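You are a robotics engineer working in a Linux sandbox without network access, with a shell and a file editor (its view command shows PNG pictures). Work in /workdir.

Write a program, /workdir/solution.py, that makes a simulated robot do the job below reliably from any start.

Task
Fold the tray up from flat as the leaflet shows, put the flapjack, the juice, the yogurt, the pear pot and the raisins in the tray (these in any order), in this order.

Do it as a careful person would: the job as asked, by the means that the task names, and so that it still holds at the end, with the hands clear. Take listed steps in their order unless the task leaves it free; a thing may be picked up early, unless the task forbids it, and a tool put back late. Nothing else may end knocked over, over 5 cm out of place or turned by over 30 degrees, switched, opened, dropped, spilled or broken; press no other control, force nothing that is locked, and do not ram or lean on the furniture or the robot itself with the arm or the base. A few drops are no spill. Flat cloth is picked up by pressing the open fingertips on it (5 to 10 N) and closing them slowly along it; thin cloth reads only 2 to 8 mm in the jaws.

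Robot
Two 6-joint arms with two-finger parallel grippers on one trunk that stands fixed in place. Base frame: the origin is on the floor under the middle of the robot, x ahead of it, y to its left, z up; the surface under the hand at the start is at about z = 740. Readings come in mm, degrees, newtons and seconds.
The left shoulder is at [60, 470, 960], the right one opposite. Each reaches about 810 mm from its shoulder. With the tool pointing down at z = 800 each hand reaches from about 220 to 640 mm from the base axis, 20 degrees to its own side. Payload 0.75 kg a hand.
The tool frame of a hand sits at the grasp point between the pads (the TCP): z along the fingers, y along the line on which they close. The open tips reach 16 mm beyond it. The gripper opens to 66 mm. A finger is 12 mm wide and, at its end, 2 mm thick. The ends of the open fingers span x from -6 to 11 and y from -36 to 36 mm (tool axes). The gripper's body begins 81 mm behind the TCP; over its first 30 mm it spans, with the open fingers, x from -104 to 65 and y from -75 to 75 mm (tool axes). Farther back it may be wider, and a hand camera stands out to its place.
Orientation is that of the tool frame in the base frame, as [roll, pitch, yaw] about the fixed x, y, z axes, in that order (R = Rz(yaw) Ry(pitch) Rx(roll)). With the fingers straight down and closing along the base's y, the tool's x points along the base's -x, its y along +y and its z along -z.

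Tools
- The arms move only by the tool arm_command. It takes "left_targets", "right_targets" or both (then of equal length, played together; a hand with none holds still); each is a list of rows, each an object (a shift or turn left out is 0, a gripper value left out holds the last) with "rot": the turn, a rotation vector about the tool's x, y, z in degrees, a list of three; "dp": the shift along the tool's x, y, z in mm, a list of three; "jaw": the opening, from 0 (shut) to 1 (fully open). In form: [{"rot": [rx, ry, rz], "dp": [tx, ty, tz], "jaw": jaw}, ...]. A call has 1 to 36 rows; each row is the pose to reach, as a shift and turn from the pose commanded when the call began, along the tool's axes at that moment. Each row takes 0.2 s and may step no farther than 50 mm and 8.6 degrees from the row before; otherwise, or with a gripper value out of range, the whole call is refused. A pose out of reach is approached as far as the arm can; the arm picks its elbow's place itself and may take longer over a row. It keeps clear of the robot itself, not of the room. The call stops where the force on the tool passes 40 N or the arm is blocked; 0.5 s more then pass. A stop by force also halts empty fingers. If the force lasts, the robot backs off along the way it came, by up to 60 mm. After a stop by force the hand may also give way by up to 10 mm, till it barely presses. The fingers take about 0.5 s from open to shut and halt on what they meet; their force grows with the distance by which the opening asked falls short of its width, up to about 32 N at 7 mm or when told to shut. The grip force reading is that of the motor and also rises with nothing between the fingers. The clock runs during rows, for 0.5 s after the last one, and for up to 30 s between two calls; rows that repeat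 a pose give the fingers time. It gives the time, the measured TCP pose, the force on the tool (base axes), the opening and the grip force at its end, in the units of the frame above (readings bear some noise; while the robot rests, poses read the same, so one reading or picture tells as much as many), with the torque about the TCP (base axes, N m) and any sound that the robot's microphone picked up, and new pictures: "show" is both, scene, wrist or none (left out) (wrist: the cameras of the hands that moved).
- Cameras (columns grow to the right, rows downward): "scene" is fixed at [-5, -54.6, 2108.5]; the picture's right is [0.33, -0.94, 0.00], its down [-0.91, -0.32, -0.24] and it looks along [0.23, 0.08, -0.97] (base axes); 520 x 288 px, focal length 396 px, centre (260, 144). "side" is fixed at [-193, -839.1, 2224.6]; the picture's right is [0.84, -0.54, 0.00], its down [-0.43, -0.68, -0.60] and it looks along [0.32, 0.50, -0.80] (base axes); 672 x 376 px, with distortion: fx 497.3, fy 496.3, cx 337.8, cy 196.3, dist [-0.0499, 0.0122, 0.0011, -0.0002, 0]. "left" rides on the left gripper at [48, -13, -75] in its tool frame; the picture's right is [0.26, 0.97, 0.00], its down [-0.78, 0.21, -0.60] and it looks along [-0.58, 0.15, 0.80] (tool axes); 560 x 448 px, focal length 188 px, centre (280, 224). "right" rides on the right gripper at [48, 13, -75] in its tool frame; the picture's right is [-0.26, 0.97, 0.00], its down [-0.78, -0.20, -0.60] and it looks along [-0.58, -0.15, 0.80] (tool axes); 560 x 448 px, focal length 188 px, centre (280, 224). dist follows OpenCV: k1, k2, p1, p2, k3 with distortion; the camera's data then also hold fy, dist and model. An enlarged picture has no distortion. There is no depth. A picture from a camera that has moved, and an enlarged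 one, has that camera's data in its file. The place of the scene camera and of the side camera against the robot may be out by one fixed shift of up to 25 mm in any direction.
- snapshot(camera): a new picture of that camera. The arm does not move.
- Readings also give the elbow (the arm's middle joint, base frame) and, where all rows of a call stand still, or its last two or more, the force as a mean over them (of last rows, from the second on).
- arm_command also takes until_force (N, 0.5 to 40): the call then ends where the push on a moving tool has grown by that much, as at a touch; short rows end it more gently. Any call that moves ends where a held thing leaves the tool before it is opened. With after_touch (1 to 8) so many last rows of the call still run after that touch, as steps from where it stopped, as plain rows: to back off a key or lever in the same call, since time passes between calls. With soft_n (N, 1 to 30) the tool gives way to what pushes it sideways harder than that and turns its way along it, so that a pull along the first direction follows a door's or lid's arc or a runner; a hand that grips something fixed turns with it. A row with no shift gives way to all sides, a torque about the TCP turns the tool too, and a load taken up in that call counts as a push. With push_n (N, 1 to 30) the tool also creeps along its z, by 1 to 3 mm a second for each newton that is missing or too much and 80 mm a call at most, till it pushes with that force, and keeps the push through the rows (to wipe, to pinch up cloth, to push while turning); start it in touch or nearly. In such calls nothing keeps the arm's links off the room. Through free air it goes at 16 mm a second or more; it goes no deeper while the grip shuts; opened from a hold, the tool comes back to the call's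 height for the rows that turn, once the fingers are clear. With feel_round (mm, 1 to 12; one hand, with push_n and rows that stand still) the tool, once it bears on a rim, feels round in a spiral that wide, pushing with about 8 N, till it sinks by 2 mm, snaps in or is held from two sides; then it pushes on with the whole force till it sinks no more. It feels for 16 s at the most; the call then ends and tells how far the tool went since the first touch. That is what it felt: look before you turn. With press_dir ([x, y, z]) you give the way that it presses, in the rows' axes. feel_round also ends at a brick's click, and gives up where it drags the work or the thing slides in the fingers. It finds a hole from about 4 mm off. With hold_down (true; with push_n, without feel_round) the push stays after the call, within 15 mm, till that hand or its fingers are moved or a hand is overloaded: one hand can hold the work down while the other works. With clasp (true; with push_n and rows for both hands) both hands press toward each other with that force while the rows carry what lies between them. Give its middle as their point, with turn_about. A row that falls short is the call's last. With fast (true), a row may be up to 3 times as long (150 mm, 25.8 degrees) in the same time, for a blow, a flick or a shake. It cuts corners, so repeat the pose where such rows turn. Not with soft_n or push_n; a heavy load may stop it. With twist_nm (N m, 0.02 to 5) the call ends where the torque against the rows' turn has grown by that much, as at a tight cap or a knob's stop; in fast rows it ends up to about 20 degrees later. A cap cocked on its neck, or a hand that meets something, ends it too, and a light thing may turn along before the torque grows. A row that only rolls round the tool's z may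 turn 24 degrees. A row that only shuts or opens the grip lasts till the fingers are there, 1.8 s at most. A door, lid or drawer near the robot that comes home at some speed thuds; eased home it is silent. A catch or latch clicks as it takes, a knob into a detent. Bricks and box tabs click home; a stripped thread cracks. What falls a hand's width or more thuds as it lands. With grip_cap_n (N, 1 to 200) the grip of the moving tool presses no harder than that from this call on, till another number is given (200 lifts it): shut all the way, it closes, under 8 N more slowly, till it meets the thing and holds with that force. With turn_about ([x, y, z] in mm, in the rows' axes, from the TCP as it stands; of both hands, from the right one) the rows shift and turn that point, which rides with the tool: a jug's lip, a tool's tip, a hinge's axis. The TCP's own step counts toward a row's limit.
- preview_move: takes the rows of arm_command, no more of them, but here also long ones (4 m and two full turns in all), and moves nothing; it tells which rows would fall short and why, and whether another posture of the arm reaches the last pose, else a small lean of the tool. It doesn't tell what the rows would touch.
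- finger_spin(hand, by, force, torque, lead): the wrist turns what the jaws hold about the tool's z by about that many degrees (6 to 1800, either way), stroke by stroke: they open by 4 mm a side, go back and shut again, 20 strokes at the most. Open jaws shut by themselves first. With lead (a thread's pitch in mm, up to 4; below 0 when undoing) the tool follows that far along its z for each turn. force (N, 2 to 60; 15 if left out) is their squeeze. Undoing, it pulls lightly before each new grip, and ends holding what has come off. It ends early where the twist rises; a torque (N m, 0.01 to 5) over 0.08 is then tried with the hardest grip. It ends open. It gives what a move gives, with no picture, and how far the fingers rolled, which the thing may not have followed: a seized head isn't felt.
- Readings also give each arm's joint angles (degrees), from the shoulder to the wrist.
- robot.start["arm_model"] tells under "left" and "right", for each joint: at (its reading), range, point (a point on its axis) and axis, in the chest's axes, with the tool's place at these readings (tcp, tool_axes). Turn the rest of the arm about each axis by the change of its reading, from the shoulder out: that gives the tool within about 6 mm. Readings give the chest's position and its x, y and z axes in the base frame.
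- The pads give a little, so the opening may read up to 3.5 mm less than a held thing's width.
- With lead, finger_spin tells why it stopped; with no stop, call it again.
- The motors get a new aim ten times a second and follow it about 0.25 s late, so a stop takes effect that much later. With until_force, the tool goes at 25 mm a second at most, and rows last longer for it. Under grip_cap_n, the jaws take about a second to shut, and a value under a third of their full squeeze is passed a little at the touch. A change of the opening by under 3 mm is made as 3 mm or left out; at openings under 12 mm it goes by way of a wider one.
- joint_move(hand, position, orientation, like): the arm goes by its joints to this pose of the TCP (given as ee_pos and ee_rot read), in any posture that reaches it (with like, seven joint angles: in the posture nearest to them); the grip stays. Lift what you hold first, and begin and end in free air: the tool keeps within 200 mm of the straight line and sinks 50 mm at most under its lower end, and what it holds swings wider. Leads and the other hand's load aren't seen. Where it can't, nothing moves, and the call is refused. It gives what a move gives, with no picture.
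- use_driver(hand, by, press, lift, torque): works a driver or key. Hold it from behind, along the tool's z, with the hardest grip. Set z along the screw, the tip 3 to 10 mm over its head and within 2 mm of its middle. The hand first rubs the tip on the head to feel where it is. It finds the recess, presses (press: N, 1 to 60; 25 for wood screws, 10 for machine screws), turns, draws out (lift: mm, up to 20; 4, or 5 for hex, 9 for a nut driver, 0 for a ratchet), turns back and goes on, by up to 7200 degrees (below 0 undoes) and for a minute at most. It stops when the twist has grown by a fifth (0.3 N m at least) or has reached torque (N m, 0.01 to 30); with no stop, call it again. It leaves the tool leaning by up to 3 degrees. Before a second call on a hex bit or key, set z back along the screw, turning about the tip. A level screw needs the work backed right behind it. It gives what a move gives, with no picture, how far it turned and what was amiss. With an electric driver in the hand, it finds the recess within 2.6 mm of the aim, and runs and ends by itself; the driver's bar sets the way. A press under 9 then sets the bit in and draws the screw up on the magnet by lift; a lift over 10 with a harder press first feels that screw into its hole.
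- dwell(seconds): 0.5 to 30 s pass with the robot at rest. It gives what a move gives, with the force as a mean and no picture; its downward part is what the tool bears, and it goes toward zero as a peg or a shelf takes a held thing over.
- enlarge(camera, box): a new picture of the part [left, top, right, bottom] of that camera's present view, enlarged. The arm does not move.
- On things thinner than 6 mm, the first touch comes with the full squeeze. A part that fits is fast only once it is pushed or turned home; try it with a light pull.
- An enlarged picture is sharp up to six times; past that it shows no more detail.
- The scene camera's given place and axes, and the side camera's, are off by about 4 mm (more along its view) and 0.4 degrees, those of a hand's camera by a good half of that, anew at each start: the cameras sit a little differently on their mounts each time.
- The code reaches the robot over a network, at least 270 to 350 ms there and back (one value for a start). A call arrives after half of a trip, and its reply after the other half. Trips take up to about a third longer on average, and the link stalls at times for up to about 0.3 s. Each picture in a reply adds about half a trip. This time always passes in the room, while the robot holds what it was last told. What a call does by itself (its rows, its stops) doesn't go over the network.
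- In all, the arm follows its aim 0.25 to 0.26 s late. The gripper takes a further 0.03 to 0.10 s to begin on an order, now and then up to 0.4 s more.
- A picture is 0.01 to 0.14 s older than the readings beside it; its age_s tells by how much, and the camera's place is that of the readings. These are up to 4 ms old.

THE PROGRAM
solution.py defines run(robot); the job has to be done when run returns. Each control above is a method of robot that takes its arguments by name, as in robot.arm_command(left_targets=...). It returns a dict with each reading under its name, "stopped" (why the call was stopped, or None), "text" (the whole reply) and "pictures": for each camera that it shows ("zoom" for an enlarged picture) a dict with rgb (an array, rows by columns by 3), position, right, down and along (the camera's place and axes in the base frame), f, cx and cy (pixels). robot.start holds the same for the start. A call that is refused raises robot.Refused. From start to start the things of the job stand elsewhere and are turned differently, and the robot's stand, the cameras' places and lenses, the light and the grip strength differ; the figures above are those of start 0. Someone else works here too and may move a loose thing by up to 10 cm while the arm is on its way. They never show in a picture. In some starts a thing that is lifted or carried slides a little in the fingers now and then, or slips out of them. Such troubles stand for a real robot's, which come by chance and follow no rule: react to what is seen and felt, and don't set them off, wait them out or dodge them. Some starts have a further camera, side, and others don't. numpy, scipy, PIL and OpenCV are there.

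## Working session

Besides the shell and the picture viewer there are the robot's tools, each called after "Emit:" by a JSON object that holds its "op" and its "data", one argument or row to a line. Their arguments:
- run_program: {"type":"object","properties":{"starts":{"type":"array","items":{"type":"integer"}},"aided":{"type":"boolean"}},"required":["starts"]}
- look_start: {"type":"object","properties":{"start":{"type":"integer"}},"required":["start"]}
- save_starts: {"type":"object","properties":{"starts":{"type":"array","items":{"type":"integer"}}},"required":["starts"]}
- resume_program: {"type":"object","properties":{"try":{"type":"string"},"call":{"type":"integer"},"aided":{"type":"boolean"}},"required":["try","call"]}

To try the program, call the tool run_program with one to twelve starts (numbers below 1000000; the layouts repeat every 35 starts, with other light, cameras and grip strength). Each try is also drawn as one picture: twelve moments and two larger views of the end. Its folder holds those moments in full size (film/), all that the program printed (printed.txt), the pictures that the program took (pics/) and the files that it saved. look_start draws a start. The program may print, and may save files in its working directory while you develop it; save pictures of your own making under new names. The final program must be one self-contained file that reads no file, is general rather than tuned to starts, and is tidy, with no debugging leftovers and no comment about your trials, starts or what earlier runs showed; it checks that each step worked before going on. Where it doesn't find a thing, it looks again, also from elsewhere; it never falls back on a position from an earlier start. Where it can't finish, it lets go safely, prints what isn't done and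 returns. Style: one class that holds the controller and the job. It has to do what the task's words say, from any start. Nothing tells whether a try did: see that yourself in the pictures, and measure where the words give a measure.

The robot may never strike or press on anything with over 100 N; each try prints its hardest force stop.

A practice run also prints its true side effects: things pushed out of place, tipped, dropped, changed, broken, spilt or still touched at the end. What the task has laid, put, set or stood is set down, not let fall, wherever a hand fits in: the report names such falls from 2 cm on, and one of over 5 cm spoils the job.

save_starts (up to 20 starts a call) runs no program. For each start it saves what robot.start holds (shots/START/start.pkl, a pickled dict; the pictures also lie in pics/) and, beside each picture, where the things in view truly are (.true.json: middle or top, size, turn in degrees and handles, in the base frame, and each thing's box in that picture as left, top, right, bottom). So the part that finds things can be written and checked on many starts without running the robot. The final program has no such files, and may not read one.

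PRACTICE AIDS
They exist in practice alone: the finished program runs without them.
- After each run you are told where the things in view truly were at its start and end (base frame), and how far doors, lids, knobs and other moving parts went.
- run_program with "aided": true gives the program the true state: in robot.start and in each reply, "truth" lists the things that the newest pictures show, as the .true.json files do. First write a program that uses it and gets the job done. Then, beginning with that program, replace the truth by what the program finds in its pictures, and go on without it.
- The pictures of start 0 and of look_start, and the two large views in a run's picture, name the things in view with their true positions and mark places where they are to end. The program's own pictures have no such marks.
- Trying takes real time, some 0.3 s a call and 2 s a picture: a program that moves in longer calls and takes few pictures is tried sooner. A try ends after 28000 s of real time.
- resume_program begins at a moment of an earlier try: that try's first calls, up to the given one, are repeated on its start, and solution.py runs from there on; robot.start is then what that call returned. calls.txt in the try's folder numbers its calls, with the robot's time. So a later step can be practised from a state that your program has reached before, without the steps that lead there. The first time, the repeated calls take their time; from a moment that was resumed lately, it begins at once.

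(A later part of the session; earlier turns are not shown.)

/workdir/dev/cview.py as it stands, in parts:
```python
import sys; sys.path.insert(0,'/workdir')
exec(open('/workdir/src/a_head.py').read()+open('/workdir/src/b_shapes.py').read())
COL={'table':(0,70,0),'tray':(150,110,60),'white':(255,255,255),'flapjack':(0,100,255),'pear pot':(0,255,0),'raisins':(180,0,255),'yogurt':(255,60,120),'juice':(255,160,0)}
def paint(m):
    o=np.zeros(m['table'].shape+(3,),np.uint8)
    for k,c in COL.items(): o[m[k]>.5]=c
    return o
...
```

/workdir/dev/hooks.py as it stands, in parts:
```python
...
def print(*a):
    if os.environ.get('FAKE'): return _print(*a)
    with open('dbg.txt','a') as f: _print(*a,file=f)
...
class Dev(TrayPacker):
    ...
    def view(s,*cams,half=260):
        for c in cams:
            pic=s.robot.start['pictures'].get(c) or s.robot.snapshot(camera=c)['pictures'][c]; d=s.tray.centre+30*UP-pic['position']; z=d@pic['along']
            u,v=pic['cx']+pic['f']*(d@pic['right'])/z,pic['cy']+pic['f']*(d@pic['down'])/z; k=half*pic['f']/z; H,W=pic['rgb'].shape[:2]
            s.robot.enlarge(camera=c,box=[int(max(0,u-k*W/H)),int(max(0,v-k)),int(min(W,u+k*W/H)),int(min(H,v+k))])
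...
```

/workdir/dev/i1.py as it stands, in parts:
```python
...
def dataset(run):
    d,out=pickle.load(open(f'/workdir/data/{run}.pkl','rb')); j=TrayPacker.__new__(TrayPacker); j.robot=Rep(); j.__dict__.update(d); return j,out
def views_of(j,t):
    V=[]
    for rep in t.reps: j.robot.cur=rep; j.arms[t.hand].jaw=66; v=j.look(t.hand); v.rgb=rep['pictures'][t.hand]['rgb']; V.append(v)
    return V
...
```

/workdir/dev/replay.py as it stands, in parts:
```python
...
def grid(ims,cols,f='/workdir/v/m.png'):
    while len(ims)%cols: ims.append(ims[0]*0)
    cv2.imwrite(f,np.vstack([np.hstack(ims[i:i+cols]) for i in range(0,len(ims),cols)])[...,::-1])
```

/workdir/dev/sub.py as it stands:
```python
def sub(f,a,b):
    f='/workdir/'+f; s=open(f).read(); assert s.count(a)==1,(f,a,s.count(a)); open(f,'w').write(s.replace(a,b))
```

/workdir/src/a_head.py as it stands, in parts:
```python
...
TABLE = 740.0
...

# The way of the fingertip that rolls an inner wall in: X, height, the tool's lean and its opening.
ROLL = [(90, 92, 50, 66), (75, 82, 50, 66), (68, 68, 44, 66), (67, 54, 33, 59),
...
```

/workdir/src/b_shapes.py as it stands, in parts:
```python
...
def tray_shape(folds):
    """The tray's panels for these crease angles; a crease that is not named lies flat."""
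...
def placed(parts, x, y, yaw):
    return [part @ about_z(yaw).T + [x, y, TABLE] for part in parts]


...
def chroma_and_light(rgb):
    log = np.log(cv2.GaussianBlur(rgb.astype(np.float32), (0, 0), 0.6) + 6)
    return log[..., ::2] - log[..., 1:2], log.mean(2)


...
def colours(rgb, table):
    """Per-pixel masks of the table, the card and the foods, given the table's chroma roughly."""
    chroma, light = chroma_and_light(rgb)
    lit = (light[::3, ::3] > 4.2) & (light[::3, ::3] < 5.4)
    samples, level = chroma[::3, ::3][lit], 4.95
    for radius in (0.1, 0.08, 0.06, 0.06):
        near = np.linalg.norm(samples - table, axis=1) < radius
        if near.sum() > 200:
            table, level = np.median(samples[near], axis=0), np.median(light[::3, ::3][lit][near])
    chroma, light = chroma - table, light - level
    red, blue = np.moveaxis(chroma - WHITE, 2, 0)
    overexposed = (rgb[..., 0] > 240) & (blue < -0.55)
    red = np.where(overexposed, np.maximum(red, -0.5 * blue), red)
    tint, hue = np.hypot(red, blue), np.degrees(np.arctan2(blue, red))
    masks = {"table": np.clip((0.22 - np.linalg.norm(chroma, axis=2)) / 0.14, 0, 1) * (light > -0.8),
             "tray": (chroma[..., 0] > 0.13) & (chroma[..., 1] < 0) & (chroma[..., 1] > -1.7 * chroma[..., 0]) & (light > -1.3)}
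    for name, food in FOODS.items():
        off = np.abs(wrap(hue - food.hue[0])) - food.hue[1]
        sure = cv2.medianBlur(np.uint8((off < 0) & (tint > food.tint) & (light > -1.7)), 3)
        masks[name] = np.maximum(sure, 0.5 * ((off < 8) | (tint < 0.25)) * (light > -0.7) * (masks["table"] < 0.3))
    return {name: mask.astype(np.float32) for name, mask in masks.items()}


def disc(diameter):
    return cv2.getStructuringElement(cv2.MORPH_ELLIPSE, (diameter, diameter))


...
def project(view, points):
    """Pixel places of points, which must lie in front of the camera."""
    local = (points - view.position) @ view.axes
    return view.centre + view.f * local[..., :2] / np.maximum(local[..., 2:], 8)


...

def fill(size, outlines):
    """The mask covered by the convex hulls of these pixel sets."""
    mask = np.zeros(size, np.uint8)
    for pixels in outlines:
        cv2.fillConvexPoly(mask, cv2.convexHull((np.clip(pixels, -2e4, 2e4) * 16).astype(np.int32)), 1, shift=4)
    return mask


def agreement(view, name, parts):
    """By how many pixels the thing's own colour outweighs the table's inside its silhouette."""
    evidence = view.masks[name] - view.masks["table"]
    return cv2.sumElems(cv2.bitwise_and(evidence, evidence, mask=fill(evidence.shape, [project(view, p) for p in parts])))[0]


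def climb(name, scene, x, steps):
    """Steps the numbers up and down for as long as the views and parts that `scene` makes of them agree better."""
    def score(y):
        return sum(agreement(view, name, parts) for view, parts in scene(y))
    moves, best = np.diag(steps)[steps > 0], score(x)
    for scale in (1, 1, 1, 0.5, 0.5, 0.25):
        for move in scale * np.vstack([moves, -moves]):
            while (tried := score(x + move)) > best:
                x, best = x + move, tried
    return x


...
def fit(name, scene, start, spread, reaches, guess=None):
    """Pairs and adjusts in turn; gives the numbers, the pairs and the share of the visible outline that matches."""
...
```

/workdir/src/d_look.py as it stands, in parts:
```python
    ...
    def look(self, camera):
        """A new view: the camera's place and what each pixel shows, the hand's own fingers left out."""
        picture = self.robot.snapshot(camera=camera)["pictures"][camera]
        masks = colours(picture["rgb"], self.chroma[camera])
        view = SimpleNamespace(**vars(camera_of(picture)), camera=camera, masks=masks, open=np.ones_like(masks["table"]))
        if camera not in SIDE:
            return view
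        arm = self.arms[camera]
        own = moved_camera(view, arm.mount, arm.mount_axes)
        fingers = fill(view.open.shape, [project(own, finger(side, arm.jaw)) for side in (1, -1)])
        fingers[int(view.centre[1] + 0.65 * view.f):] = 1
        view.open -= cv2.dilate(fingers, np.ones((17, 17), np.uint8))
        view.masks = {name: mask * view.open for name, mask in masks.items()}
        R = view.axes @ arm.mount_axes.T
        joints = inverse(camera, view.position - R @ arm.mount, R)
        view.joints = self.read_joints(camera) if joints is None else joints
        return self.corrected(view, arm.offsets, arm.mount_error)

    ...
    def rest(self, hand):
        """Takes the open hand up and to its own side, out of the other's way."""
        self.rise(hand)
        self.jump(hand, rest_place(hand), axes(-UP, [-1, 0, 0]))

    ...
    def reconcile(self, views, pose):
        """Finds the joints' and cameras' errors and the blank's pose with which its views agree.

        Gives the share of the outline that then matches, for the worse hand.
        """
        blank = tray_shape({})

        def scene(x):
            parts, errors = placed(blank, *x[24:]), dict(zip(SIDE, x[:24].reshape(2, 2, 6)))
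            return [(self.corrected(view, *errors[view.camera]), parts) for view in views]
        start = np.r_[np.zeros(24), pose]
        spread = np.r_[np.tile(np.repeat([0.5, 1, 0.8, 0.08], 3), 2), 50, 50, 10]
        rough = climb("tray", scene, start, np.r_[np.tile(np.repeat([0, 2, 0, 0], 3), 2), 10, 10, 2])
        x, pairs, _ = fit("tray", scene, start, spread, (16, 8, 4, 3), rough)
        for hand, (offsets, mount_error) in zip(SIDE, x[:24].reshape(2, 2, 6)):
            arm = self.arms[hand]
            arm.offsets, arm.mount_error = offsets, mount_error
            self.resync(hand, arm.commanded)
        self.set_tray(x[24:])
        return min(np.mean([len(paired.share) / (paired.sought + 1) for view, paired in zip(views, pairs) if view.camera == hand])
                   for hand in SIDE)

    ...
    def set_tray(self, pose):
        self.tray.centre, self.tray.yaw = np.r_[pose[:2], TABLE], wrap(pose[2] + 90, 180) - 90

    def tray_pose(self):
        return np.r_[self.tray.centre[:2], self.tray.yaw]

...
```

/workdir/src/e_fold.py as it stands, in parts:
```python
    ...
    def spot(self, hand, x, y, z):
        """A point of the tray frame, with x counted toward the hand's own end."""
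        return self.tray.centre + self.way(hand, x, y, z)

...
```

View /workdir/v/m.png

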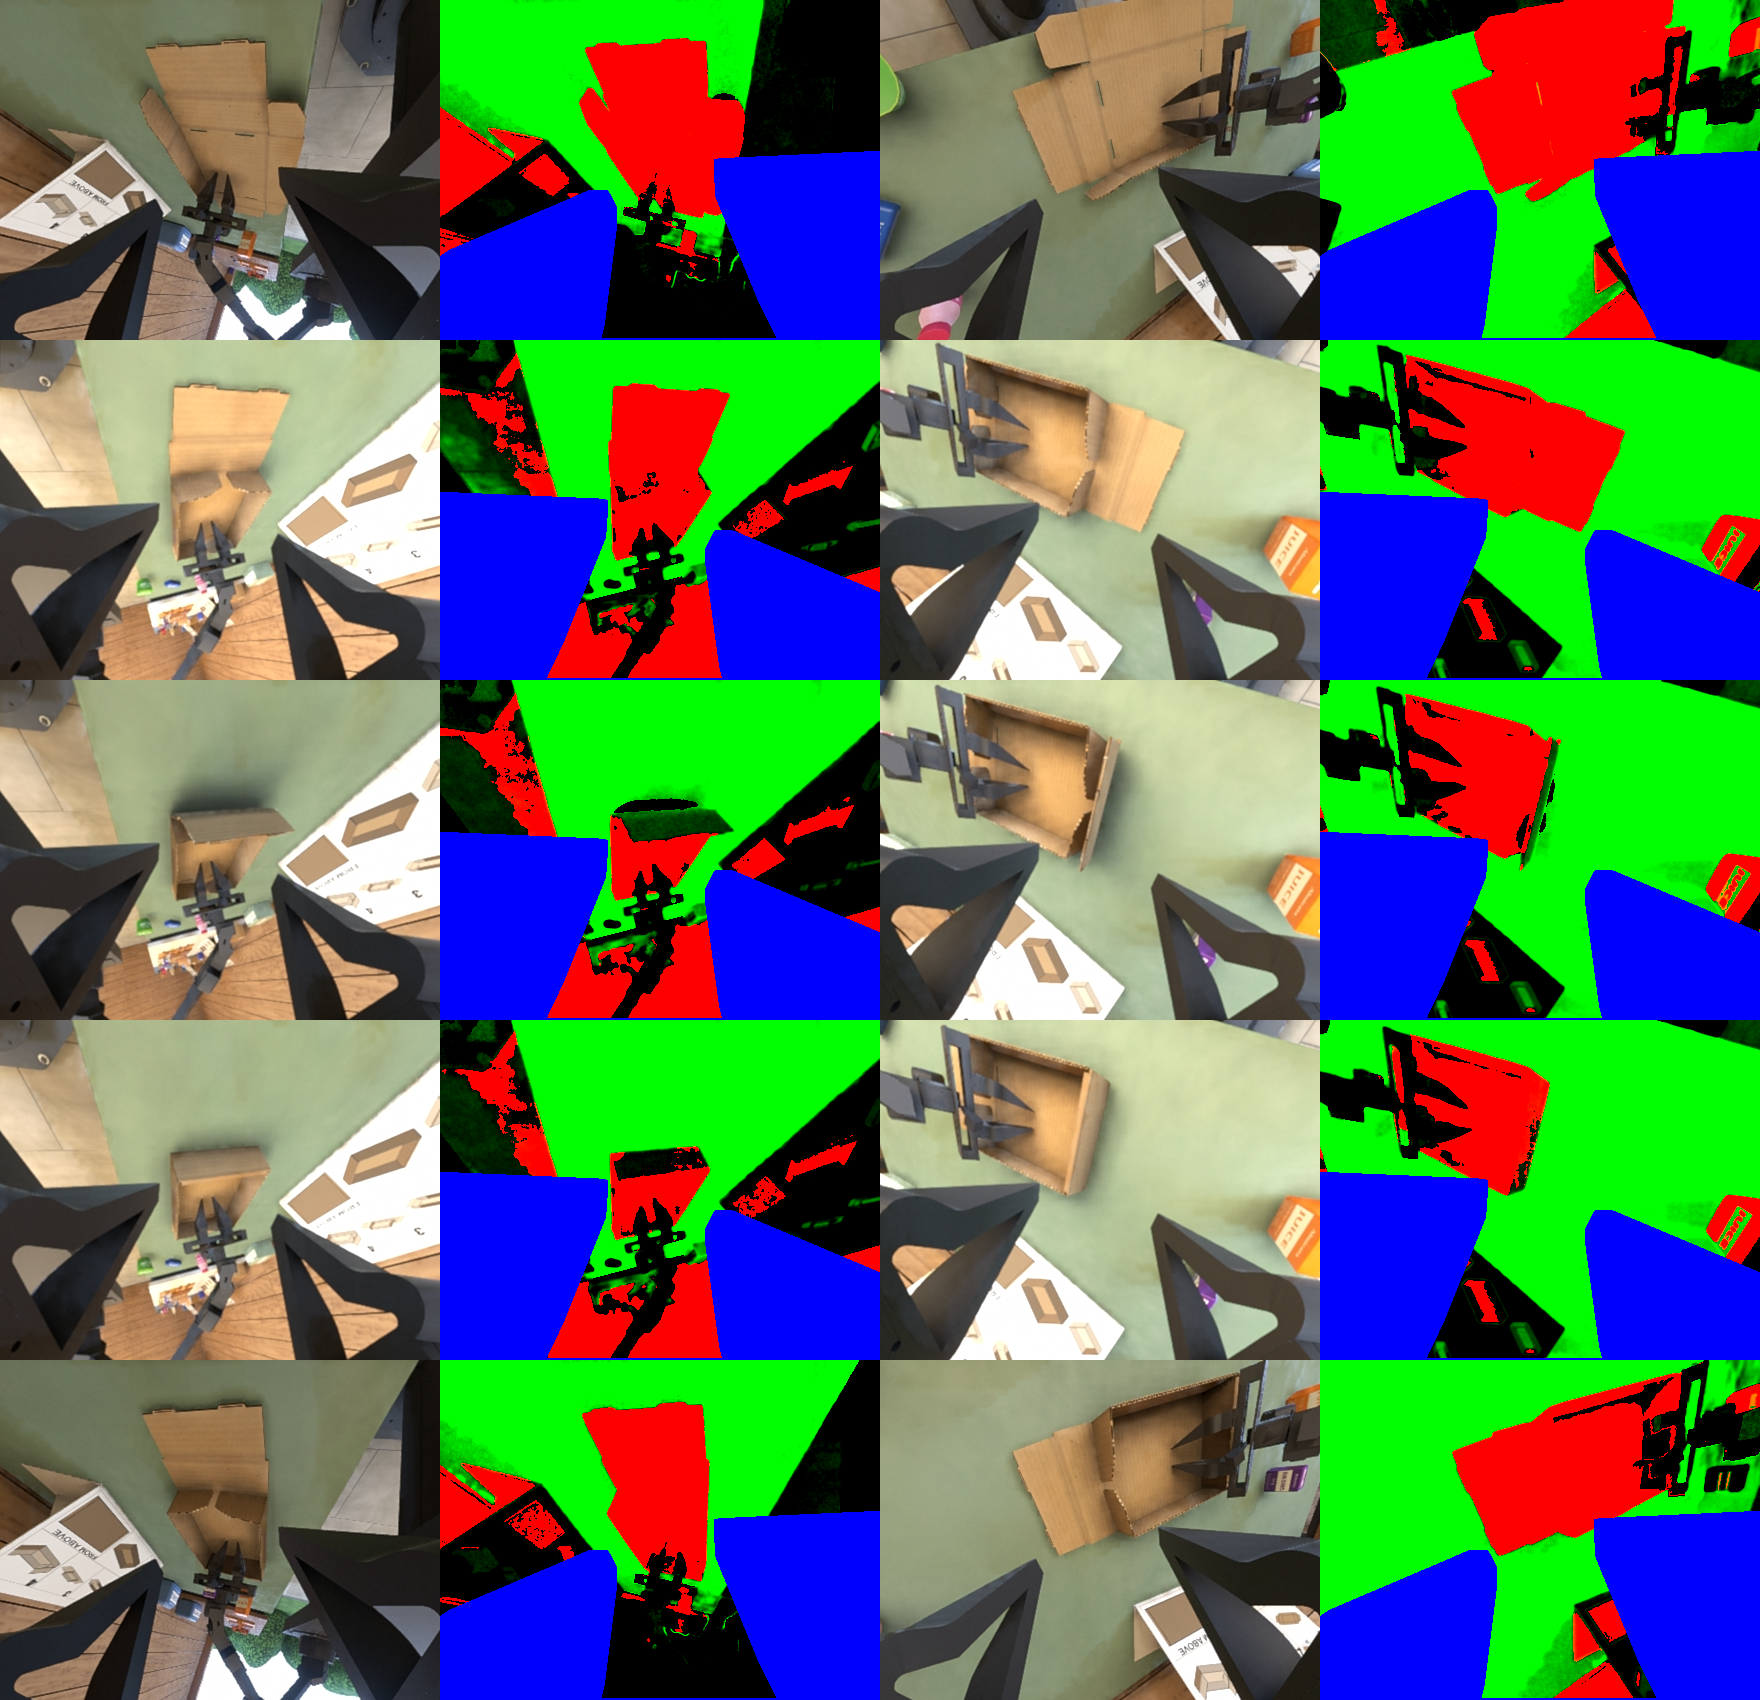

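```bash
cd /workdir && cat > /tmp/a.py <<'EOF'
exec(open('/workdir/dev/i1.py').read())
ims=[]
def chan(j,v):
    c,l=chroma_and_light(v.rgb); t=np.median(c[v.masks['table']>.99],0); c=c-t
    f=lambda a,lo,hi: cv2.applyColorMap(np.uint8(np.clip((a-lo)/(hi-lo),0,1)*255),cv2.COLORMAP_TURBO)[...,::-1]
    print(v.camera,np.round(t*100),'card',np.round(100*np.median(c[v.masks['tray']>.9],0)))
    return [x[0:260,110:440].copy() for x in (v.rgb,f(c[...,0],-.1,.4),f(c[...,1],-.25,.25))]
j,I=dataset('055_start13')
for i,k in ((16,0),(16,1),(17,1),(19,0),(23,0),(23,1)): ims+=chan(j,views_of(j,I[i])[k])
for r in ('054_start15','054_start23','054_start3'):
    j,I=dataset(r)
    for t in I:
        if t.step.startswith('lock'): ims+=chan(j,views_of(j,t)[0])
grid(ims,6)
EOF
python3 /tmp/a.py
```

```text
left [ -8. -25.] card [32. -6.]
left [ -7. -24.] card [ 37. -14.]
left [ -6. -24.] card [ 36. -11.]
left [ -8. -25.] card [32. -7.]
right [ -7. -25.] card [ 35. -15.]
right [ -7. -24.] card [ 35. -22.]
left [ -6. -20.] card [ 32. -16.]
right [ -4. -23.] card [ 32. -17.]
left [ -4. -20.] card [ 32. -14.]
right [ -3. -23.] card [ 33. -16.]
left [ -9. -18.] card [ 31. -17.]
right [ -4. -22.] card [ 32. -17.]
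```

View /workdir/v/m.png

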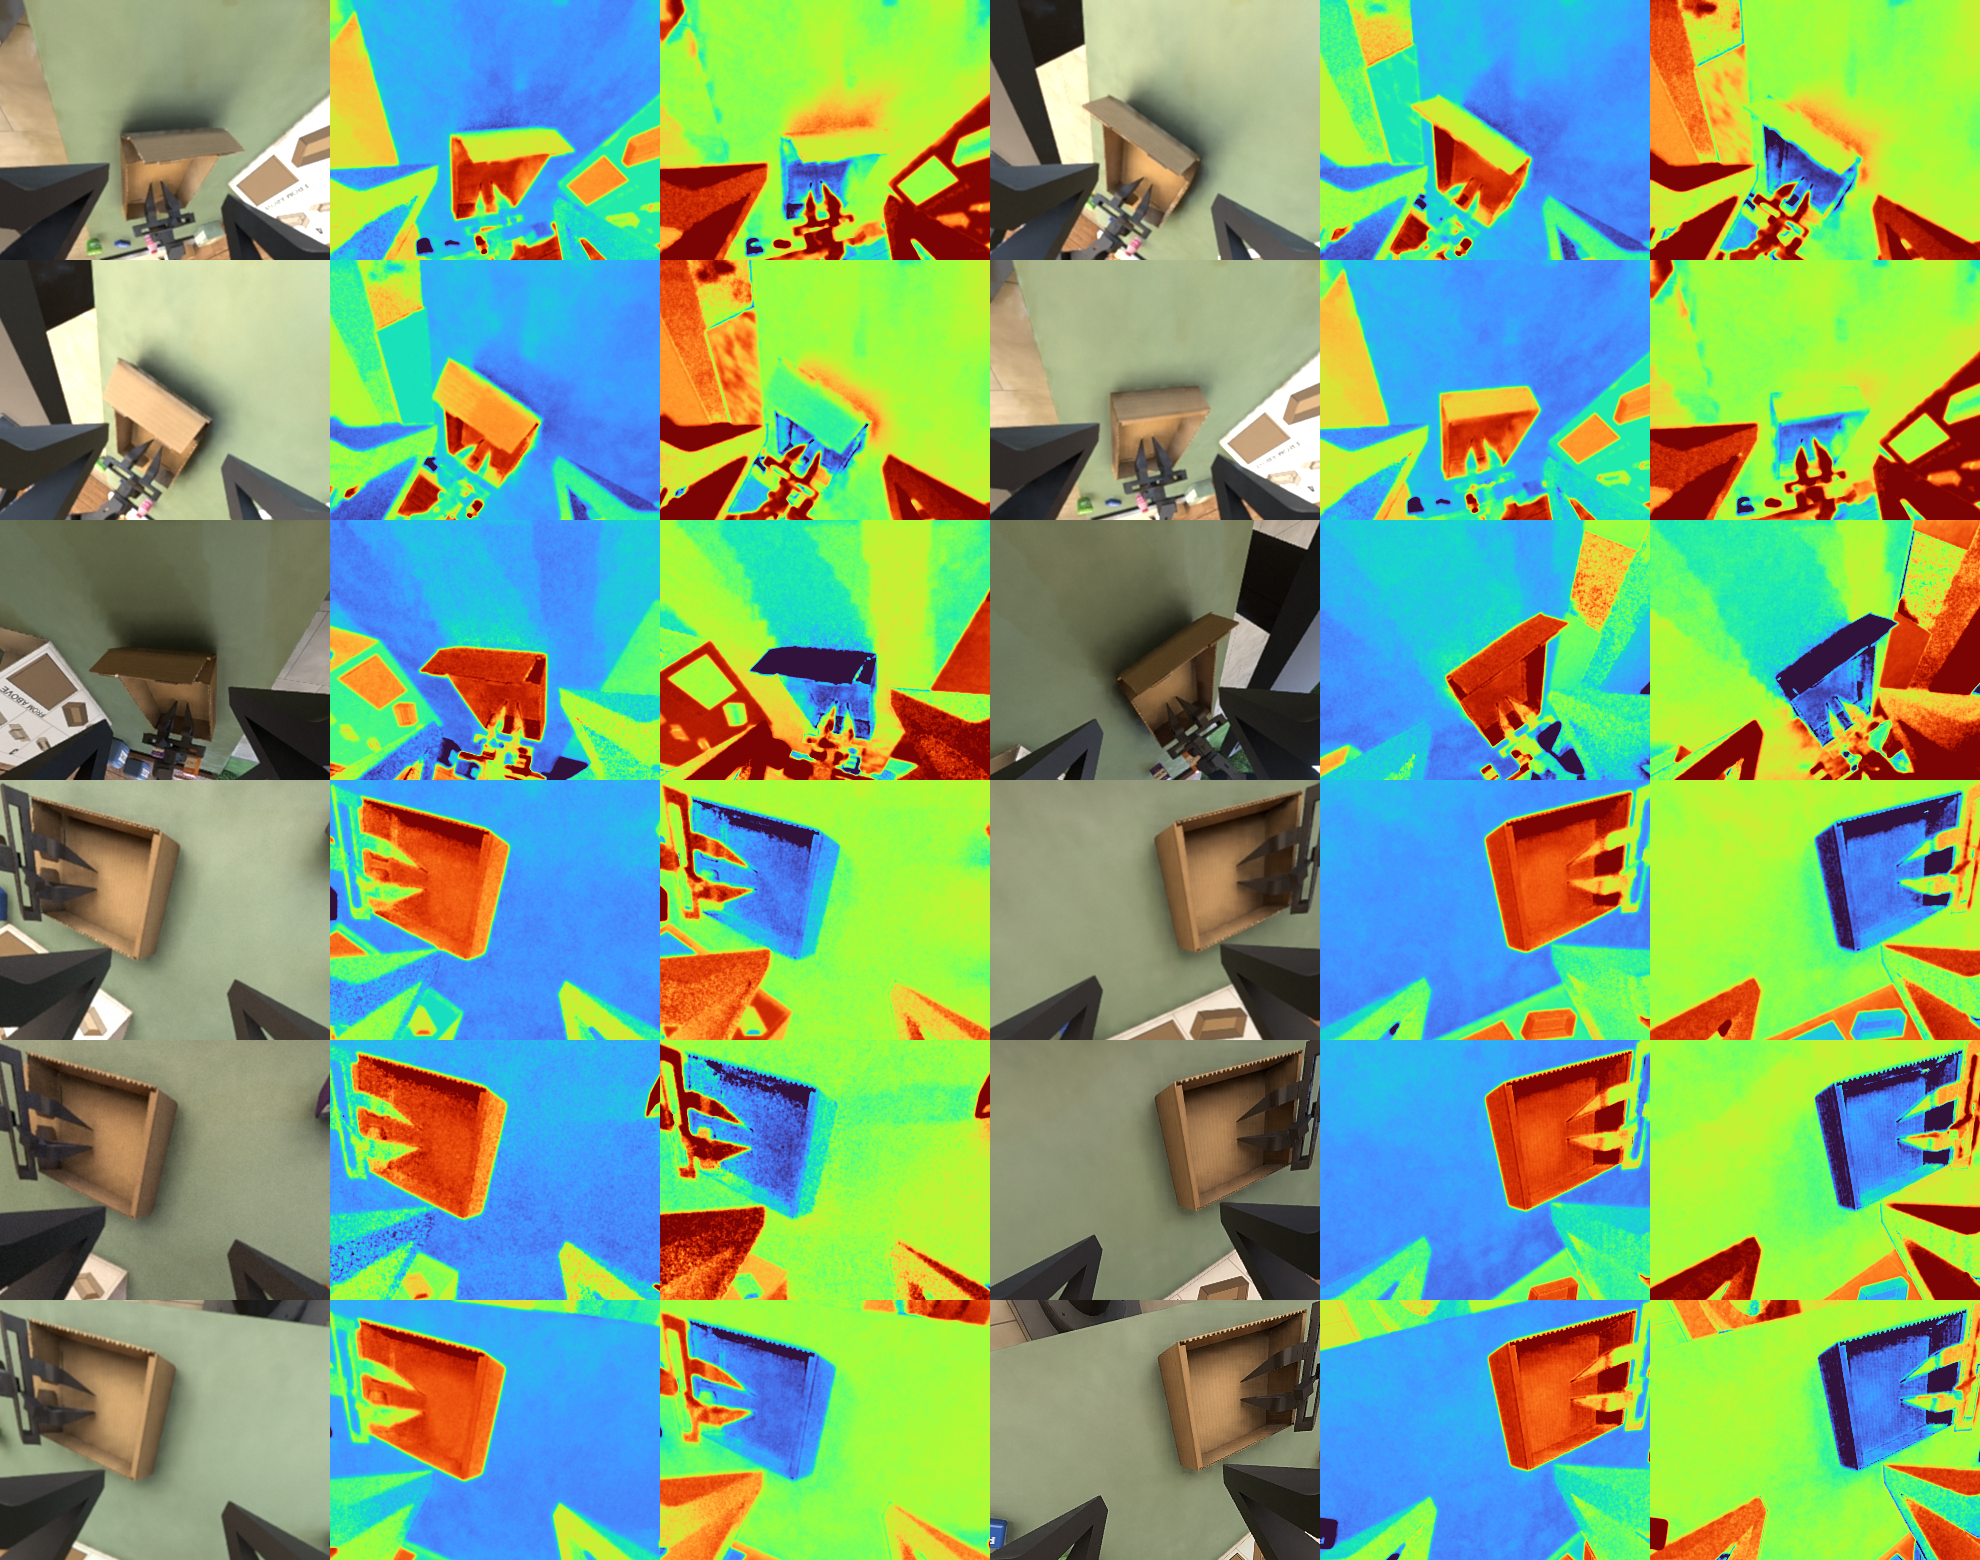

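```bash
cd /workdir && ls -t dev | head -30 | tr '\n' ' '; cp -r src dev/src_bak_058; python3 - <<'EOF'
exec(open('dev/sub.py').read())
sub('src/b_shapes.py','''    masks = {"table": np.clip((0.22 - np.linalg.norm(chroma, axis=2)) / 0.14, 0, 1) * (light > -0.8),
             "tray": (chroma[..., 0] > 0.13) & (chroma[..., 1] < 0) & (chroma[..., 1] > -1.7 * chroma[..., 0]) & (light > -1.3)}
''','''    brown, cold = chroma @ [1, 0.33], chroma[..., 1]
    masks = {"table": np.clip((0.2 - np.hypot(1.1 * brown, 0.8 * cold)) / 0.13, 0, 1) * (light > -1.5),
             "tray": (brown > 0.12) & (cold < 0.18 - 0.6 * brown) & (light > -1.5)}
''')
sub('src/a_head.py','''# The way of the fingertip''','''# The angles at which a side (wall, ear) and an end (outer wall, top, inner wall) may come to rest.
SIDE_STATES = [(0, 0), (0, 18), (0, 38), (22, 14), (45, 0), (65, -15), (86, -45), (86, -15), (86, 10), (86, 35), (86, 85)]
END_STATES = [(0, 0, 0), (0, 16, 5), (0, 35, 20), (0, 45, 60), (25, 20, 10), (50, 20, 8), (50, 35, 65),
              (88, 15, 10), (88, 45, 45), (90, 90, 90)]

# The way of the fingertip''')
EOF
cat > dev/i2.py <<'EOF'
exec(open('/workdir/dev/i1.py').read())
def measure(self,hand,views,verbose=False):
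    creases = [("wall", 1), ("ear", hand, 1), ("wall", -1), ("ear", hand, -1), ("outer", hand), ("top", hand), ("inner", hand)]
    def scene(x):
        parts = placed(tray_shape({**self.tray.folds, **dict(zip(creases, x[3:]))}), *x[:3])
        return [(view, parts) for view in views]
    score=lambda y: sum(agreement(view,'tray',parts) for view,parts in scene(y))
    x = np.r_[self.tray_pose(), [self.tray.folds.get(c, 0) for c in creases]]
    for steps in (np.r_[8,8,2,np.zeros(7)],np.r_[4,4,1,np.zeros(7)]):
        x=climb('tray',scene,x,steps)
        for first, states in ((3, SIDE_STATES), (5, SIDE_STATES), (7, END_STATES)):
            options = [x] + [np.r_[x[:first], state, x[first + len(state):]] for state in states]
            S=np.array([score(o) for o in options]); S[0]+=40
            if verbose: print('    ',np.int32(S-S.max()))
            x = options[S.argmax()]
    x=climb('tray',scene,x,np.r_[3,3,1,np.full(7,8)])
    y,pairs,q=fit('tray',scene,x,np.r_[10,10,3,np.full(7,8)],(8,4,3))
    self.set_tray(y[:3]); self.tray.folds.update(zip(creases,y[3:]))
    return creases,x,y,q
if sys.argv[0].endswith('i2.py'):
  for run in sys.argv[1:]:
    j,I=dataset(run); print(run)
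    for i,t in enumerate(I):
        V=views_of(j,t); t0=time.time()
        if t.step.startswith('fold_ear') and 'SETBACK' not in t.step: j.tray.folds[('ear',)+eval(t.step[9:])]=82
        C,x,y,q=measure(j,t.hand,V,i in(17,19) and '055' in run)
        print(f'{i:2d} {t.hand[0]} {t.step[:9]:9s}',y[:3]-t.pose,np.int32(x[3:]),np.int32(np.round(y[3:])),[t.F[c] for c in C],round(q,2),round(time.time()-t0,1))
EOF
python3 dev/i2.py 055_start13
```

```text
i1.py k1.py hooks.py c2.py replay.py c1.py sub.py plansweep.py src_bak_054 i0.py h2.py all.py h1.py g4.py src_bak_047 g3.py g2.py crop.py g1.py t9.py cview.py col.py sweep.py f5.py f4.py f3.py f2.py f1.py fake.py e20.py 055_start13
 0 r           [ 0.4 -0.2 -0.2] [0 0 2 0 0 0 0] [ 0  1 -1  0 -1  3  0] [0, 0, 0, 0, 0, 0, 0] 0.61 2.5
 1 r lift_ear  [ 0.5 -0.3 -0.2] [ 0 16  2  0  0  3  0] [ 0 15 -1  0  0  3 -3] [0, 39, 0, 0, 0, 0, 0] 0.63 2.6
 2 r start_wal [ 0.3 -0.3 -0.1] [22 16  3  0  0  3 -2] [22 15 -1  1  0  6 -5] [22, 13, 0, 0, 0, 0, 0] 0.61 2.5
 3 r raise_wal [ 0.7  0.  -0.2] [ 82 -11   6   0   0   0   0] [ 87 -12  -2   0   0   1  -1] [86, -20, 0, 0, 0, 0, 0] 0.53 2.5
 4 r           [ 0.3 -0.1 -0.1] [ 86 -12   0   0   0   1  -1] [ 85 -12  -2   0   1   2  -2] [86, -12, 0, 0, 0, 0, 0] 0.57 2.4
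 5 r lift_ear  [ 0.3 -0.1 -0.1] [ 87 -12   0  16   0   0   0] [ 85 -12  -1  15   1   0  -1] [86, -12, 0, 41, 0, 0, 0] 0.54 2.6
 6 r start_wal [-0.2 -0.3  0.1] [ 85 -12  24  18   1   0  -1] [ 85 -12  22  18   1   1  -2] [86, -12, 23, 16, 0, 0, 0] 0.62 2.5
 7 r raise_wal [-0.3  0.7 -0. ] [ 85 -12  90 -23   0   0  -2] [ 86 -12  91 -25   1  -1  -1] [86, -12, 90, -30, 0, 0, 0] 0.63 2.6
 8 r fold_ear  [ 0.   0.3 -0.1] [ 81  90  91 -25   0   0   0] [ 83  86  91 -25   1  -3   1] [82, 82, 90, -26, 0, 0, 0] 0.64 2.6
 9 r fold_ear  [-0.1  0.5 -0.1] [86 81 90  4  1  0  0] [83 81 91  4  2 -1  2] [82, 82, 91, 5, 0, 0, 0] 0.72 2.8
10 r           [ 0.2  1.1 -0.1] [85 80 90  4  1 -3  1] [84 79 91  5  0 -1  4] [82, 82, 90, 5, 0, 0, 0] 0.65 2.5
11 r fold_ear  [ 0.   0.5 -0.1] [ 83  78  88 101   0  -1   3] [83 77 88 81  0 -3  5] [82, 82, 88, 83, 0, 1, 1] 0.67 2.6
12 l           [-0.3 -1.  -0.1] [ 84 -11  88 -25   0   0   0] [ 83 -11  89 -25   1   0  -2] [82, -11, 88, -26, 0, 0, 0] 0.73 2.5
13 l fold_ear  [-0.1 -0.7 -0.1] [ 83  82  88 -25   0   0  -1] [ 83  80  89 -26   1   0  -1] [83, 80, 88, -26, 0, 0, 0] 0.75 2.5
14 l fold_ear  [ 0.  -0.1 -0.1] [85 90 88 82  0  0 -1] [83 89 89 81  0  1 -1] [83, 80, 89, 83, 0, 0, 0] 0.73 2.5
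15 l lift_flap [ 0.   0.3 -0. ] [83 62 89 71  0 10  0] [84 62 90 73 -1 16  2] [83, 80, 89, 83, 0, 36, 22] 0.74 2.7
16 l raise_end [ 12.5 -75.1   0.1] [82 -7 86  0  4 18  5] [91 -6 84 -3  3 20  8] [81, 80, 86, 85, 90, 15, 8] 0.45 2.9
     [    0 -3001 -2965 -2964 -2791 -2386 -1713 -1259  -354  -647 -1127 -1137]
     [    0 -5409 -5007 -4664 -5003 -4712 -3627 -2095  -796  -874 -1246 -1247]
     [    0 -4983 -2012 -2422 -2970 -5970 -9300 -9079 -9828 -9255 -9245]
     [    0 -3001 -2965 -2964 -2791 -2386 -1713 -1259  -354  -647 -1127 -1137]
     [    0 -5409 -5007 -4664 -5003 -4712 -3627 -2095  -796  -874 -1246 -1247]
     [    0 -4983 -2012 -2422 -2970 -5970 -9300 -9079 -9828 -9255 -9245]
17 l lock_end  [  8.6 -72.7   0. ] [91 -8 84  0  3 19  9] [90 -9 86 -1 -2 21 31] [86, 85, 86, 85, 90, 15, 8] 0.48 2.7
18 l           [  6.5 -50.7   0.1] [88 -6 85  0 -2 20 31] [89 -8 86 -1  4 43  6] [86, 85, 86, 84, 51, 15, 8] 0.59 2.6
     [  -75 -3709 -3280 -2741 -3333 -3287 -2586 -1637  -784     0  -521  -558]
     [    0 -7164 -6217 -5002 -6376 -6393 -5034 -2608 -1061  -149  -509  -521]
     [ -902 -9737 -6659  -834     0 -2592 -6296 -5919 -6701 -6223 -6229]
     [    0 -3935 -3363 -2617 -3594 -3560 -2759 -1582  -904   -40  -179  -191]
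     [    0 -7218 -6273 -5028 -6479 -6394 -4945 -2571 -1113  -311  -450  -450]
     [    0 -9739 -6698  -853   -40 -2709 -6397 -6025 -6786 -6320 -6319]
19 l lock_end  [  9.2 -59.8  -0.1] [92  8 85  2  0 45 44] [94  7 86 -1 -6 53 36] [88, 90, 88, 90, 90, 82, 98] 0.63 2.6
20 l           [  8.7 -59.   -0.1] [92  5 86  0 -6 52 38] [94  7 87 -1 -5 53 36] [88, 90, 88, 90, 90, 90, 90] 0.63 2.7
21 r           [ 0.   0.5 -0.1] [90 53 86 87  0 -2  4] [91 52 88 85  1 -3  5] [88, 82, 88, 82, 0, 1, 1] 0.7 2.7
22 r lift_flap [ 0.6  1.2 -0.2] [90 60 86 33  0  3  4] [91 60 88 32  0 13  6] [88, 82, 88, 82, 0, 40, 17] 0.7 2.6
23 r raise_end [-8.9 76.  -0.1] [90 -7 86  2  2 17  5] [88 -4 88 -1  6 15  3] [88, 86, 88, 86, 90, 18, 5] 0.48 2.9
24 r lock_end  [-8.5 72.9  0.2] [94 -7 87 -1  5 14  3] [ 90  -4  89  -2 -35  85   1] [89, 90, 89, 90, 90, 81, 98] 0.57 2.7
25 r           [-8.7 72.1  0.1] [ 91  -4  89  -1 -34  84   1] [ 89  -4  90  -1 -31  82   2] [89, 90, 89, 90, 90, 91, 89] 0.6 2.5
```

```bash
cd /workdir && python3 - <<'EOF'
exec(open('dev/sub.py').read())
sub('src/b_shapes.py','''def climb(name, scene, x, steps):
    """Steps the numbers up and down for as long as the views and parts that `scene` makes of them agree better."""
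    def score(y):
        return sum(agreement(view, name, parts) for view, parts in scene(y))
''','''def unevenness(view, parts):
    """How much the card's brightness varies within the panels as they would be seen; a true panel is evenly lit."""
    labels = np.zeros(view.open.shape, np.uint8)
    order = sorted(parts, key=lambda part: (part[:, 2].max() > TABLE + 20, -np.linalg.norm(part.mean(0) - view.position)))
    for label, part in enumerate(order, 1):
        paint(labels, project(view, part), label)
    labels = labels.flat[view.card]
    return np.sum(view.shades ** 2) - np.sum(np.bincount(labels, view.shades) ** 2 / np.maximum(np.bincount(labels), 1))


def climb(score, x, steps):
    """Steps the numbers up and down for as long as their score rises."""
''')
sub('src/b_shapes.py','''def fill(size, outlines):''','''def paint(image, pixels, value):
    cv2.fillConvexPoly(image, cv2.convexHull((np.clip(pixels, -2e4, 2e4) * 16).astype(np.int32)), value, shift=4)


def fill(size, outlines):''')
sub('src/b_shapes.py','''        cv2.fillConvexPoly(mask, cv2.convexHull((np.clip(pixels, -2e4, 2e4) * 16).astype(np.int32)), 1, shift=4)
''','''        paint(mask, pixels, 1)
''')
sub('src/d_look.py','''        rough = climb("tray", scene, start, np.r_[np.tile(np.repeat([0, 2, 0, 0], 3), 2), 10, 10, 2])
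''','''        rough = climb(lambda y: sum(agreement(view, "tray", parts) for view, parts in scene(y)),
                      start, np.r_[np.tile(np.repeat([0, 2, 0, 0], 3), 2), 10, 10, 2])
''')
sub('src/d_look.py','''        R = view.axes @ arm.mount_axes.T
''','''        view.card = np.flatnonzero(cv2.erode(view.masks["tray"], disc(3)))
        view.shades = chroma_and_light(picture["rgb"])[1].flat[view.card].astype(float)
        R = view.axes @ arm.mount_axes.T
''')
EOF
cat > dev/i2.py <<'EOF'
exec(open('/workdir/dev/i1.py').read())
LAM=float(os.environ.get('LAM',8))
def measure(self,hand,views,verbose=False):
    creases = [("wall", 1), ("ear", hand, 1), ("wall", -1), ("ear", hand, -1), ("outer", hand), ("top", hand), ("inner", hand)]
    def scene(x):
        parts = placed(tray_shape({**self.tray.folds, **dict(zip(creases, x[3:]))}), *x[:3])
        return [(view, parts) for view in views]
    score=lambda y: sum(agreement(view,'tray',parts)-LAM*unevenness(view,parts) for view,parts in scene(y))
    def settle(x):
        for steps in (np.r_[4,4,1,np.zeros(7)],np.r_[3,3,1,np.full(7,8)]):
            for first, states in ((7, END_STATES),(3, SIDE_STATES), (5, SIDE_STATES)):
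                options = [x] + [np.r_[x[:first], state, x[first + len(state):]] for state in states]
                S=np.array([score(o) for o in options])
                if verbose and steps[-1]: print('    ',np.int32(S-S.max()))
                x = options[S.argmax()]
            x=climb(score,x,steps)
        return x
    x = np.r_[self.tray_pose(), [self.tray.folds.get(c, 0) for c in creases]]
    x=settle(x)
    y,pairs,q=fit('tray',scene,x,np.r_[10,10,3,np.full(7,8)],(6,4,3))
    self.set_tray(y[:3]); self.tray.folds.update(zip(creases,y[3:]))
    return creases,x,y,q
if sys.argv[0].endswith('i2.py'):
  for run in sys.argv[1:]:
    j,I=dataset(run); print(run)
    for i,t in enumerate(I):
        V=views_of(j,t); t0=time.time()
        C,x,y,q=measure(j,t.hand,V,i in(11,14,17,19,22,24) and '055' in run)
        print(f'{i:2d} {t.hand[0]} {t.step[:9]:9s}',y[:3]-t.pose,np.int32(x[3:]),np.int32(np.round(y[3:])),[t.F[c] for c in C],round(q,2),round(time.time()-t0,1))
EOF
python3 dev/i2.py 055_start13
```

```text
055_start13
 0 r           [ 0.4 -0.2 -0.2] [0 0 2 0 0 0 0] [ 0  1 -1  0 -1  3  0] [0, 0, 0, 0, 0, 0, 0] 0.61 2.7
 1 r lift_ear  [ 0.5 -0.3 -0.2] [-2 18  4 -2  0  3  0] [ 0 15 -1  0  0  3 -3] [0, 39, 0, 0, 0, 0, 0] 0.63 2.6
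 2 r start_wal [ 0.3 -0.3 -0.1] [22 18  3  0  0  3 -2] [22 15 -1  1  0  6 -5] [22, 13, 0, 0, 0, 0, 0] 0.61 2.7
 3 r raise_wal [ 0.7  0.  -0.2] [ 86 -11   4   0   0   0   2] [ 87 -12  -2   0   0   0   0] [86, -20, 0, 0, 0, 0, 0] 0.53 2.7
 4 r           [ 0.3 -0.  -0.1] [ 88 -12   2   2   0  -1   3] [ 85 -12  -2   0   1  -2   1] [86, -12, 0, 0, 0, 0, 0] 0.57 2.7
 5 r lift_ear  [ 0.3 -0.1 -0.1] [ 87 -12  -2  18   0  -3   1] [ 85 -12  -1  15   1  -3   1] [86, -12, 0, 41, 0, 0, 0] 0.56 2.7
 6 r start_wal [-0.2 -0.3  0.1] [ 87 -12  28  14   0   0   0] [ 85 -12  22  18   1   1  -2] [86, -12, 23, 16, 0, 0, 0] 0.62 2.7
 7 r raise_wal [-0.3  0.8 -0. ] [ 94 -11  86 -27   0   4  -1] [ 86 -12  91 -25   1   2  -3] [86, -12, 90, -30, 0, 0, 0] 0.63 2.8
 8 r fold_ear  [ 0.   0.3 -0.1] [ 88  83  87 -27   0   3  -2] [ 83  80  91 -25   1   0  -2] [82, 82, 90, -26, 0, 0, 0] 0.64 2.9
 9 r fold_ear  [  3.6 -33.8   0.1] [86 85 94 15  0 35 20] [ 83  85  90  14 -10  35  23] [82, 82, 91, 5, 0, 0, 0] 0.48 3.0
10 r           [ 0.2  0.4 -0.1] [ 94 121  86  10  -9  34  22] [ 84 118  91   5   1 -24  27] [82, 82, 90, 5, 0, 0, 0] 0.61 2.9
     [     0   -648  -4364 -20022 -24372 -26274 -36491 -36631 -36867 -35476 -35294]
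     [    0 -7184 -6365 -4958 -6450 -6862 -6166 -4561 -3971 -2761 -1842     0]
     [     0 -13938 -12691 -10552 -11964 -11248  -8959  -5981  -4291  -2539  -1583      0]
11 r fold_ear  [ 0.   0.3 -0.1] [ 84  81  86  75   1 -24  27] [ 83  80  88  75   2 -18  20] [82, 82, 88, 83, 0, 1, 1] 0.66 2.8
12 l           [-0.2 -1.  -0.1] [ 92 -13  78 -23   0   0   8] [ 83 -11  89 -25   1  -1  -1] [82, -11, 88, -26, 0, 0, 0] 0.71 2.9
13 l fold_ear  [-0.1 -0.7 -0.1] [ 90  77  86 -25   0   0   2] [ 83  76  89 -25   1  -2   0] [83, 80, 88, -26, 0, 0, 0] 0.74 2.8
     [     0      0  -2519 -13186 -16439 -19074 -27118 -27627 -30567 -28463 -26744]
     [ -185 -7314 -6476 -5109 -6610 -6539 -5345 -3293 -2707 -1434  -559     0]
     [     0 -14410 -13274 -11256 -12471 -11569  -8846  -5558  -3960  -2026  -1070      0]
14 l fold_ear  [ 0.1 -0.2 -0. ] [94 83 84 69  0 10 -4] [83 82 89 70  0  7 -7] [83, 80, 89, 83, 0, 0, 0] 0.72 2.7
15 l lift_flap [ 0.   0.3 -0. ] [94 83 85 70  0 16  5] [84 82 90 72 -1 16  3] [83, 80, 89, 83, 0, 36, 22] 0.74 2.9
16 l raise_end [-1.2  1.2 -0.1] [84 82 84 83 50 20  8] [79 81 88 81 50 16 10] [81, 80, 86, 85, 90, 15, 8] 0.78 2.7
     [     0 -33660 -29960 -20584 -19408 -16227  -7040      0  -8677  -5385  -9800]
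     [  -16 -5698 -4874 -3584 -5127 -4959 -3825 -2236 -1690 -1098  -985     0]
     [     0 -13320 -12052  -9852 -11622 -11031  -8522  -4235  -2660  -1386  -1168    -39]
17 l lock_end  [  1.3 -13.6   0.1] [ 90 137  87  78  50  19  65] [ 89 138  86  80  50  11  77] [86, 85, 86, 85, 90, 15, 8] 0.72 2.9
18 l           [ 0.6 -2.3  0.1] [ 91 137  88  89  50  35  44] [ 89 138  86  87  49  47  37] [86, 85, 86, 84, 51, 15, 8] 0.73 2.9
     [     0 -26653 -22913 -13240 -12040  -9051  -2682  -2593  -3206  -1104      0]
     [    0 -6980 -6073 -4767 -6415 -6360 -5306 -3191 -2608 -1866 -1194  -336]
     [     0 -13833 -12555 -10346 -12346 -11700  -8884  -4049  -2605  -1557  -1100    -58]
19 l lock_end  [ 0.7 -0.7 -0. ] [ 97 130  86  93  90 106  74] [ 91 131  88  79  91  60  74] [88, 90, 88, 90, 90, 82, 98] 0.69 2.9
20 l           [ 0.7 -0.6  0. ] [ 96 128  84  93  90  98  86] [ 91 129  88  76  90  96  86] [88, 90, 88, 90, 90, 90, 90] 0.7 2.7
21 r           [ 0.   0.2 -0.1] [ 95  81  84  73   1 -14  19] [ 90  79  88  73   2 -14  15] [88, 82, 88, 82, 0, 1, 1] 0.71 2.9
     [     0  -5143      0 -18891 -24598 -25706 -35018 -34253 -34976 -32094 -33609]
     [    0 -8873 -8064 -6662 -8400 -8655 -7811 -5247 -4640 -3444 -2469 -1287]
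     [     0 -15277 -13968 -11745 -13124 -12500  -9970  -6360  -4695  -2900  -1762   -779]
22 r lift_flap [ 0.6  0.6 -0.2] [94 79 86 75  0 18  5] [91 78 88 76  1 16  3] [88, 82, 88, 82, 0, 40, 17] 0.73 2.8
23 r raise_end [ 1.1 -1.5 -0. ] [96 91 86 85 50 20  8] [91 84 88 86 51 15  9] [88, 86, 88, 86, 90, 18, 5] 0.7 2.8
     [     0 -31142 -27120 -16882 -15619 -12410  -6631  -6058  -2765      0  -2314]
     [    0 -6474 -5568 -4199 -6044 -6304 -5287 -3366 -2759 -1932 -1264  -383]
     [     0 -13820 -12444 -10081 -12177 -11447  -8989  -4857  -3181  -1979  -1313   -239]
24 r lock_end  [ 0.3  1.3 -0.1] [ 94  88  89 104  88  45  41] [ 91  86  89 104  91  46  41] [89, 90, 89, 90, 90, 81, 98] 0.72 2.6
25 r           [ 0.2  1.3 -0.1] [ 91  93  89 105  91  46  40] [ 91  94  89 105  91  48  40] [89, 90, 89, 90, 90, 91, 89] 0.72 2.6
```

```bash
cd /workdir && cat > /tmp/a.py <<'EOF'
exec(open('/workdir/dev/i1.py').read())
ims=[]
j,I=dataset('055_start13')
for i in (17,18,19,24):
    t=I[i]; j.set_tray(I[19].pose if i<20 else t.pose)
    for v in views_of(j,t):
        c=np.int32(project(v,j.spot(t.hand,90,0,40))); im=np.uint8(np.clip(v.rgb*(150/np.median(v.rgb.reshape(-1,3)[v.card,0])),0,255))
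        ims.append(cv2.resize(np.pad(im,((99,99),(99,99),(0,0)))[c[1]+99-75:c[1]+99+75,c[0]+99-90:c[0]+99+90],None,fx=3,fy=3,interpolation=2))
grid(ims,3)
EOF
python3 /tmp/a.py; grep -n -A22 "INSPECT  left 375" runs/055_start13/dbg.txt | cut -c1-220
```

```text
95:INSPECT  left 375 [429.6 -12.2 -83.6] 0.3 [427.0, -12.0, 741.0] -84.0 [85, 80, 82, 82, 8, 1, 90, 0, 15, 1, 86, 81] t 701.4
96-STEP lock_end ('left',)
97-   !! 379 stopped in row 21 (left hand): the held thing left the tool; the commanded pose is now the measured one
98-SETBACK a move ended early: stopped in row 21 (left hand): the held thing left the tool; the commanded pose is now the measured one
99-INSPECT  left 387 [429.1  -0.1 -83.5] 0.35 [427.0, -13.0, 741.0] -84.0 [85, 85, 82, 82, 8, 1, 90, 1, 15, 1, 86, 86] t 724.9
100-INSPECT  left 400 [429.6 -12.6 -83.5] 0.4 [427.0, -14.0, 741.0] -84.0 [84, 85, 82, 82, 8, 1, 51, 1, 15, 1, 86, 86] t 744.6
101-STEP lock_end ('left',)
102-405 low       l tip [100.6  -2.   10.7] err [-2.4 -2.  -0.3] F [ 4.6 -5.7  2.9] w 31.0 bw=86 fw=86 lbe=90 lfe=90 liw=58 low=90 lwt=98 rbe=82 rfe=82 
103-407 pinched   l tip [108.9  -1.7  11.1] err [-0.9 -1.7 -0.9] F [-0.7  0.   3.7] w 8.4 bw=86 fw=86 lbe=90 lfe=90 liw=109 low=90 lwt=71 rbe=82 rfe=82 
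104-   !! 408 heard: click, click
105-409 down      l tip [109.1  -1.9   8.8] err [ 0.2 -0.2 -2.3] F [-6.   5.8 23. ] w 8.4 bw=87 fw=87 lbe=90 lfe=90 liw=99 low=90 lwt=81 rbe=82 rfe=82 
106-411 floor     l tip [109.6  -4.3   3.2] err [-0.2 -4.3 -0.8] F [ 8.8 -8.1 25.7] w 9.0 bw=88 fw=88 lbe=90 lfe=90 liw=99 low=90 lwt=82 rbe=82 rfe=82 
107-INSPECT  left 420 [428.9 -13.3 -83.6] 0.61 [426.0, -14.0, 741.0] -84.0 [90, 90, 82, 82, 98, 1, 90, 0, 82, 1, 88, 88] t 779.0
108-424 pressed   l tip [108.7   0.9  56.3] err [-0.3  0.9 -0.7] F [-4.2  1.8 24.6] w 65.0 bw=88 fw=88 lbe=90 lfe=90 liw=90 low=90 lwt=90 rbe=82 rfe=82 
109-HEIGHT 53.11943857738993 2
110-INSPECT  left 432 [429.  -13.7 -83.6] 0.57 [426.0, -14.0, 741.0] -84.0 [90, 90, 82, 82, 90, 1, 90, 0, 90, 1, 88, 88] t 801.0
111-INSPECT  right 445 [428.  -11.9 -83.7] 0.68 [424.0, -13.0, 741.0] -84.0 [90, 90, 82, 82, 90, 1, 90, 0, 90, 1, 88, 88] t 825.3
112-STEP lift_flap ('right',)
113-449 peel in   r tip [221.5   4.2   2.8] err [-3.   4.2  2.8] F [ 9.5 -6.2 -0.7] w 66.0 fw=88 lbe=90 lfe=90 liw=90 low=90 lwt=90 riw=1 row=1 
114-451 peel up   r tip [198.6   4.3  46.7] err [ 4.4  4.3 -3.8] F [ 9.4 -3.5  4.9] w 66.0 lfe=90 liw=90 low=90 lwt=90 rbe=82 rfe=82 riw=17 rwt=40 
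115-INSPECT  right 459 [427.4 -10.2 -83.2] 0.5 [424.0, -10.0, 741.0] -83.0 [90, 90, 82, 82, 90, 17, 90, 0, 90, 40, 88, 88] t 850.0
116-STEP raise_end ('right',)
117-463 under     r tip [219.8   1.7   5.4] err [-0.2  1.7  0.4] F [ 1.7 -4.3  1.4] w 65.8 fw=88 lbe=90 lfe=90 liw=90 low=90 lwt=90 riw=4 rwt=16 
```

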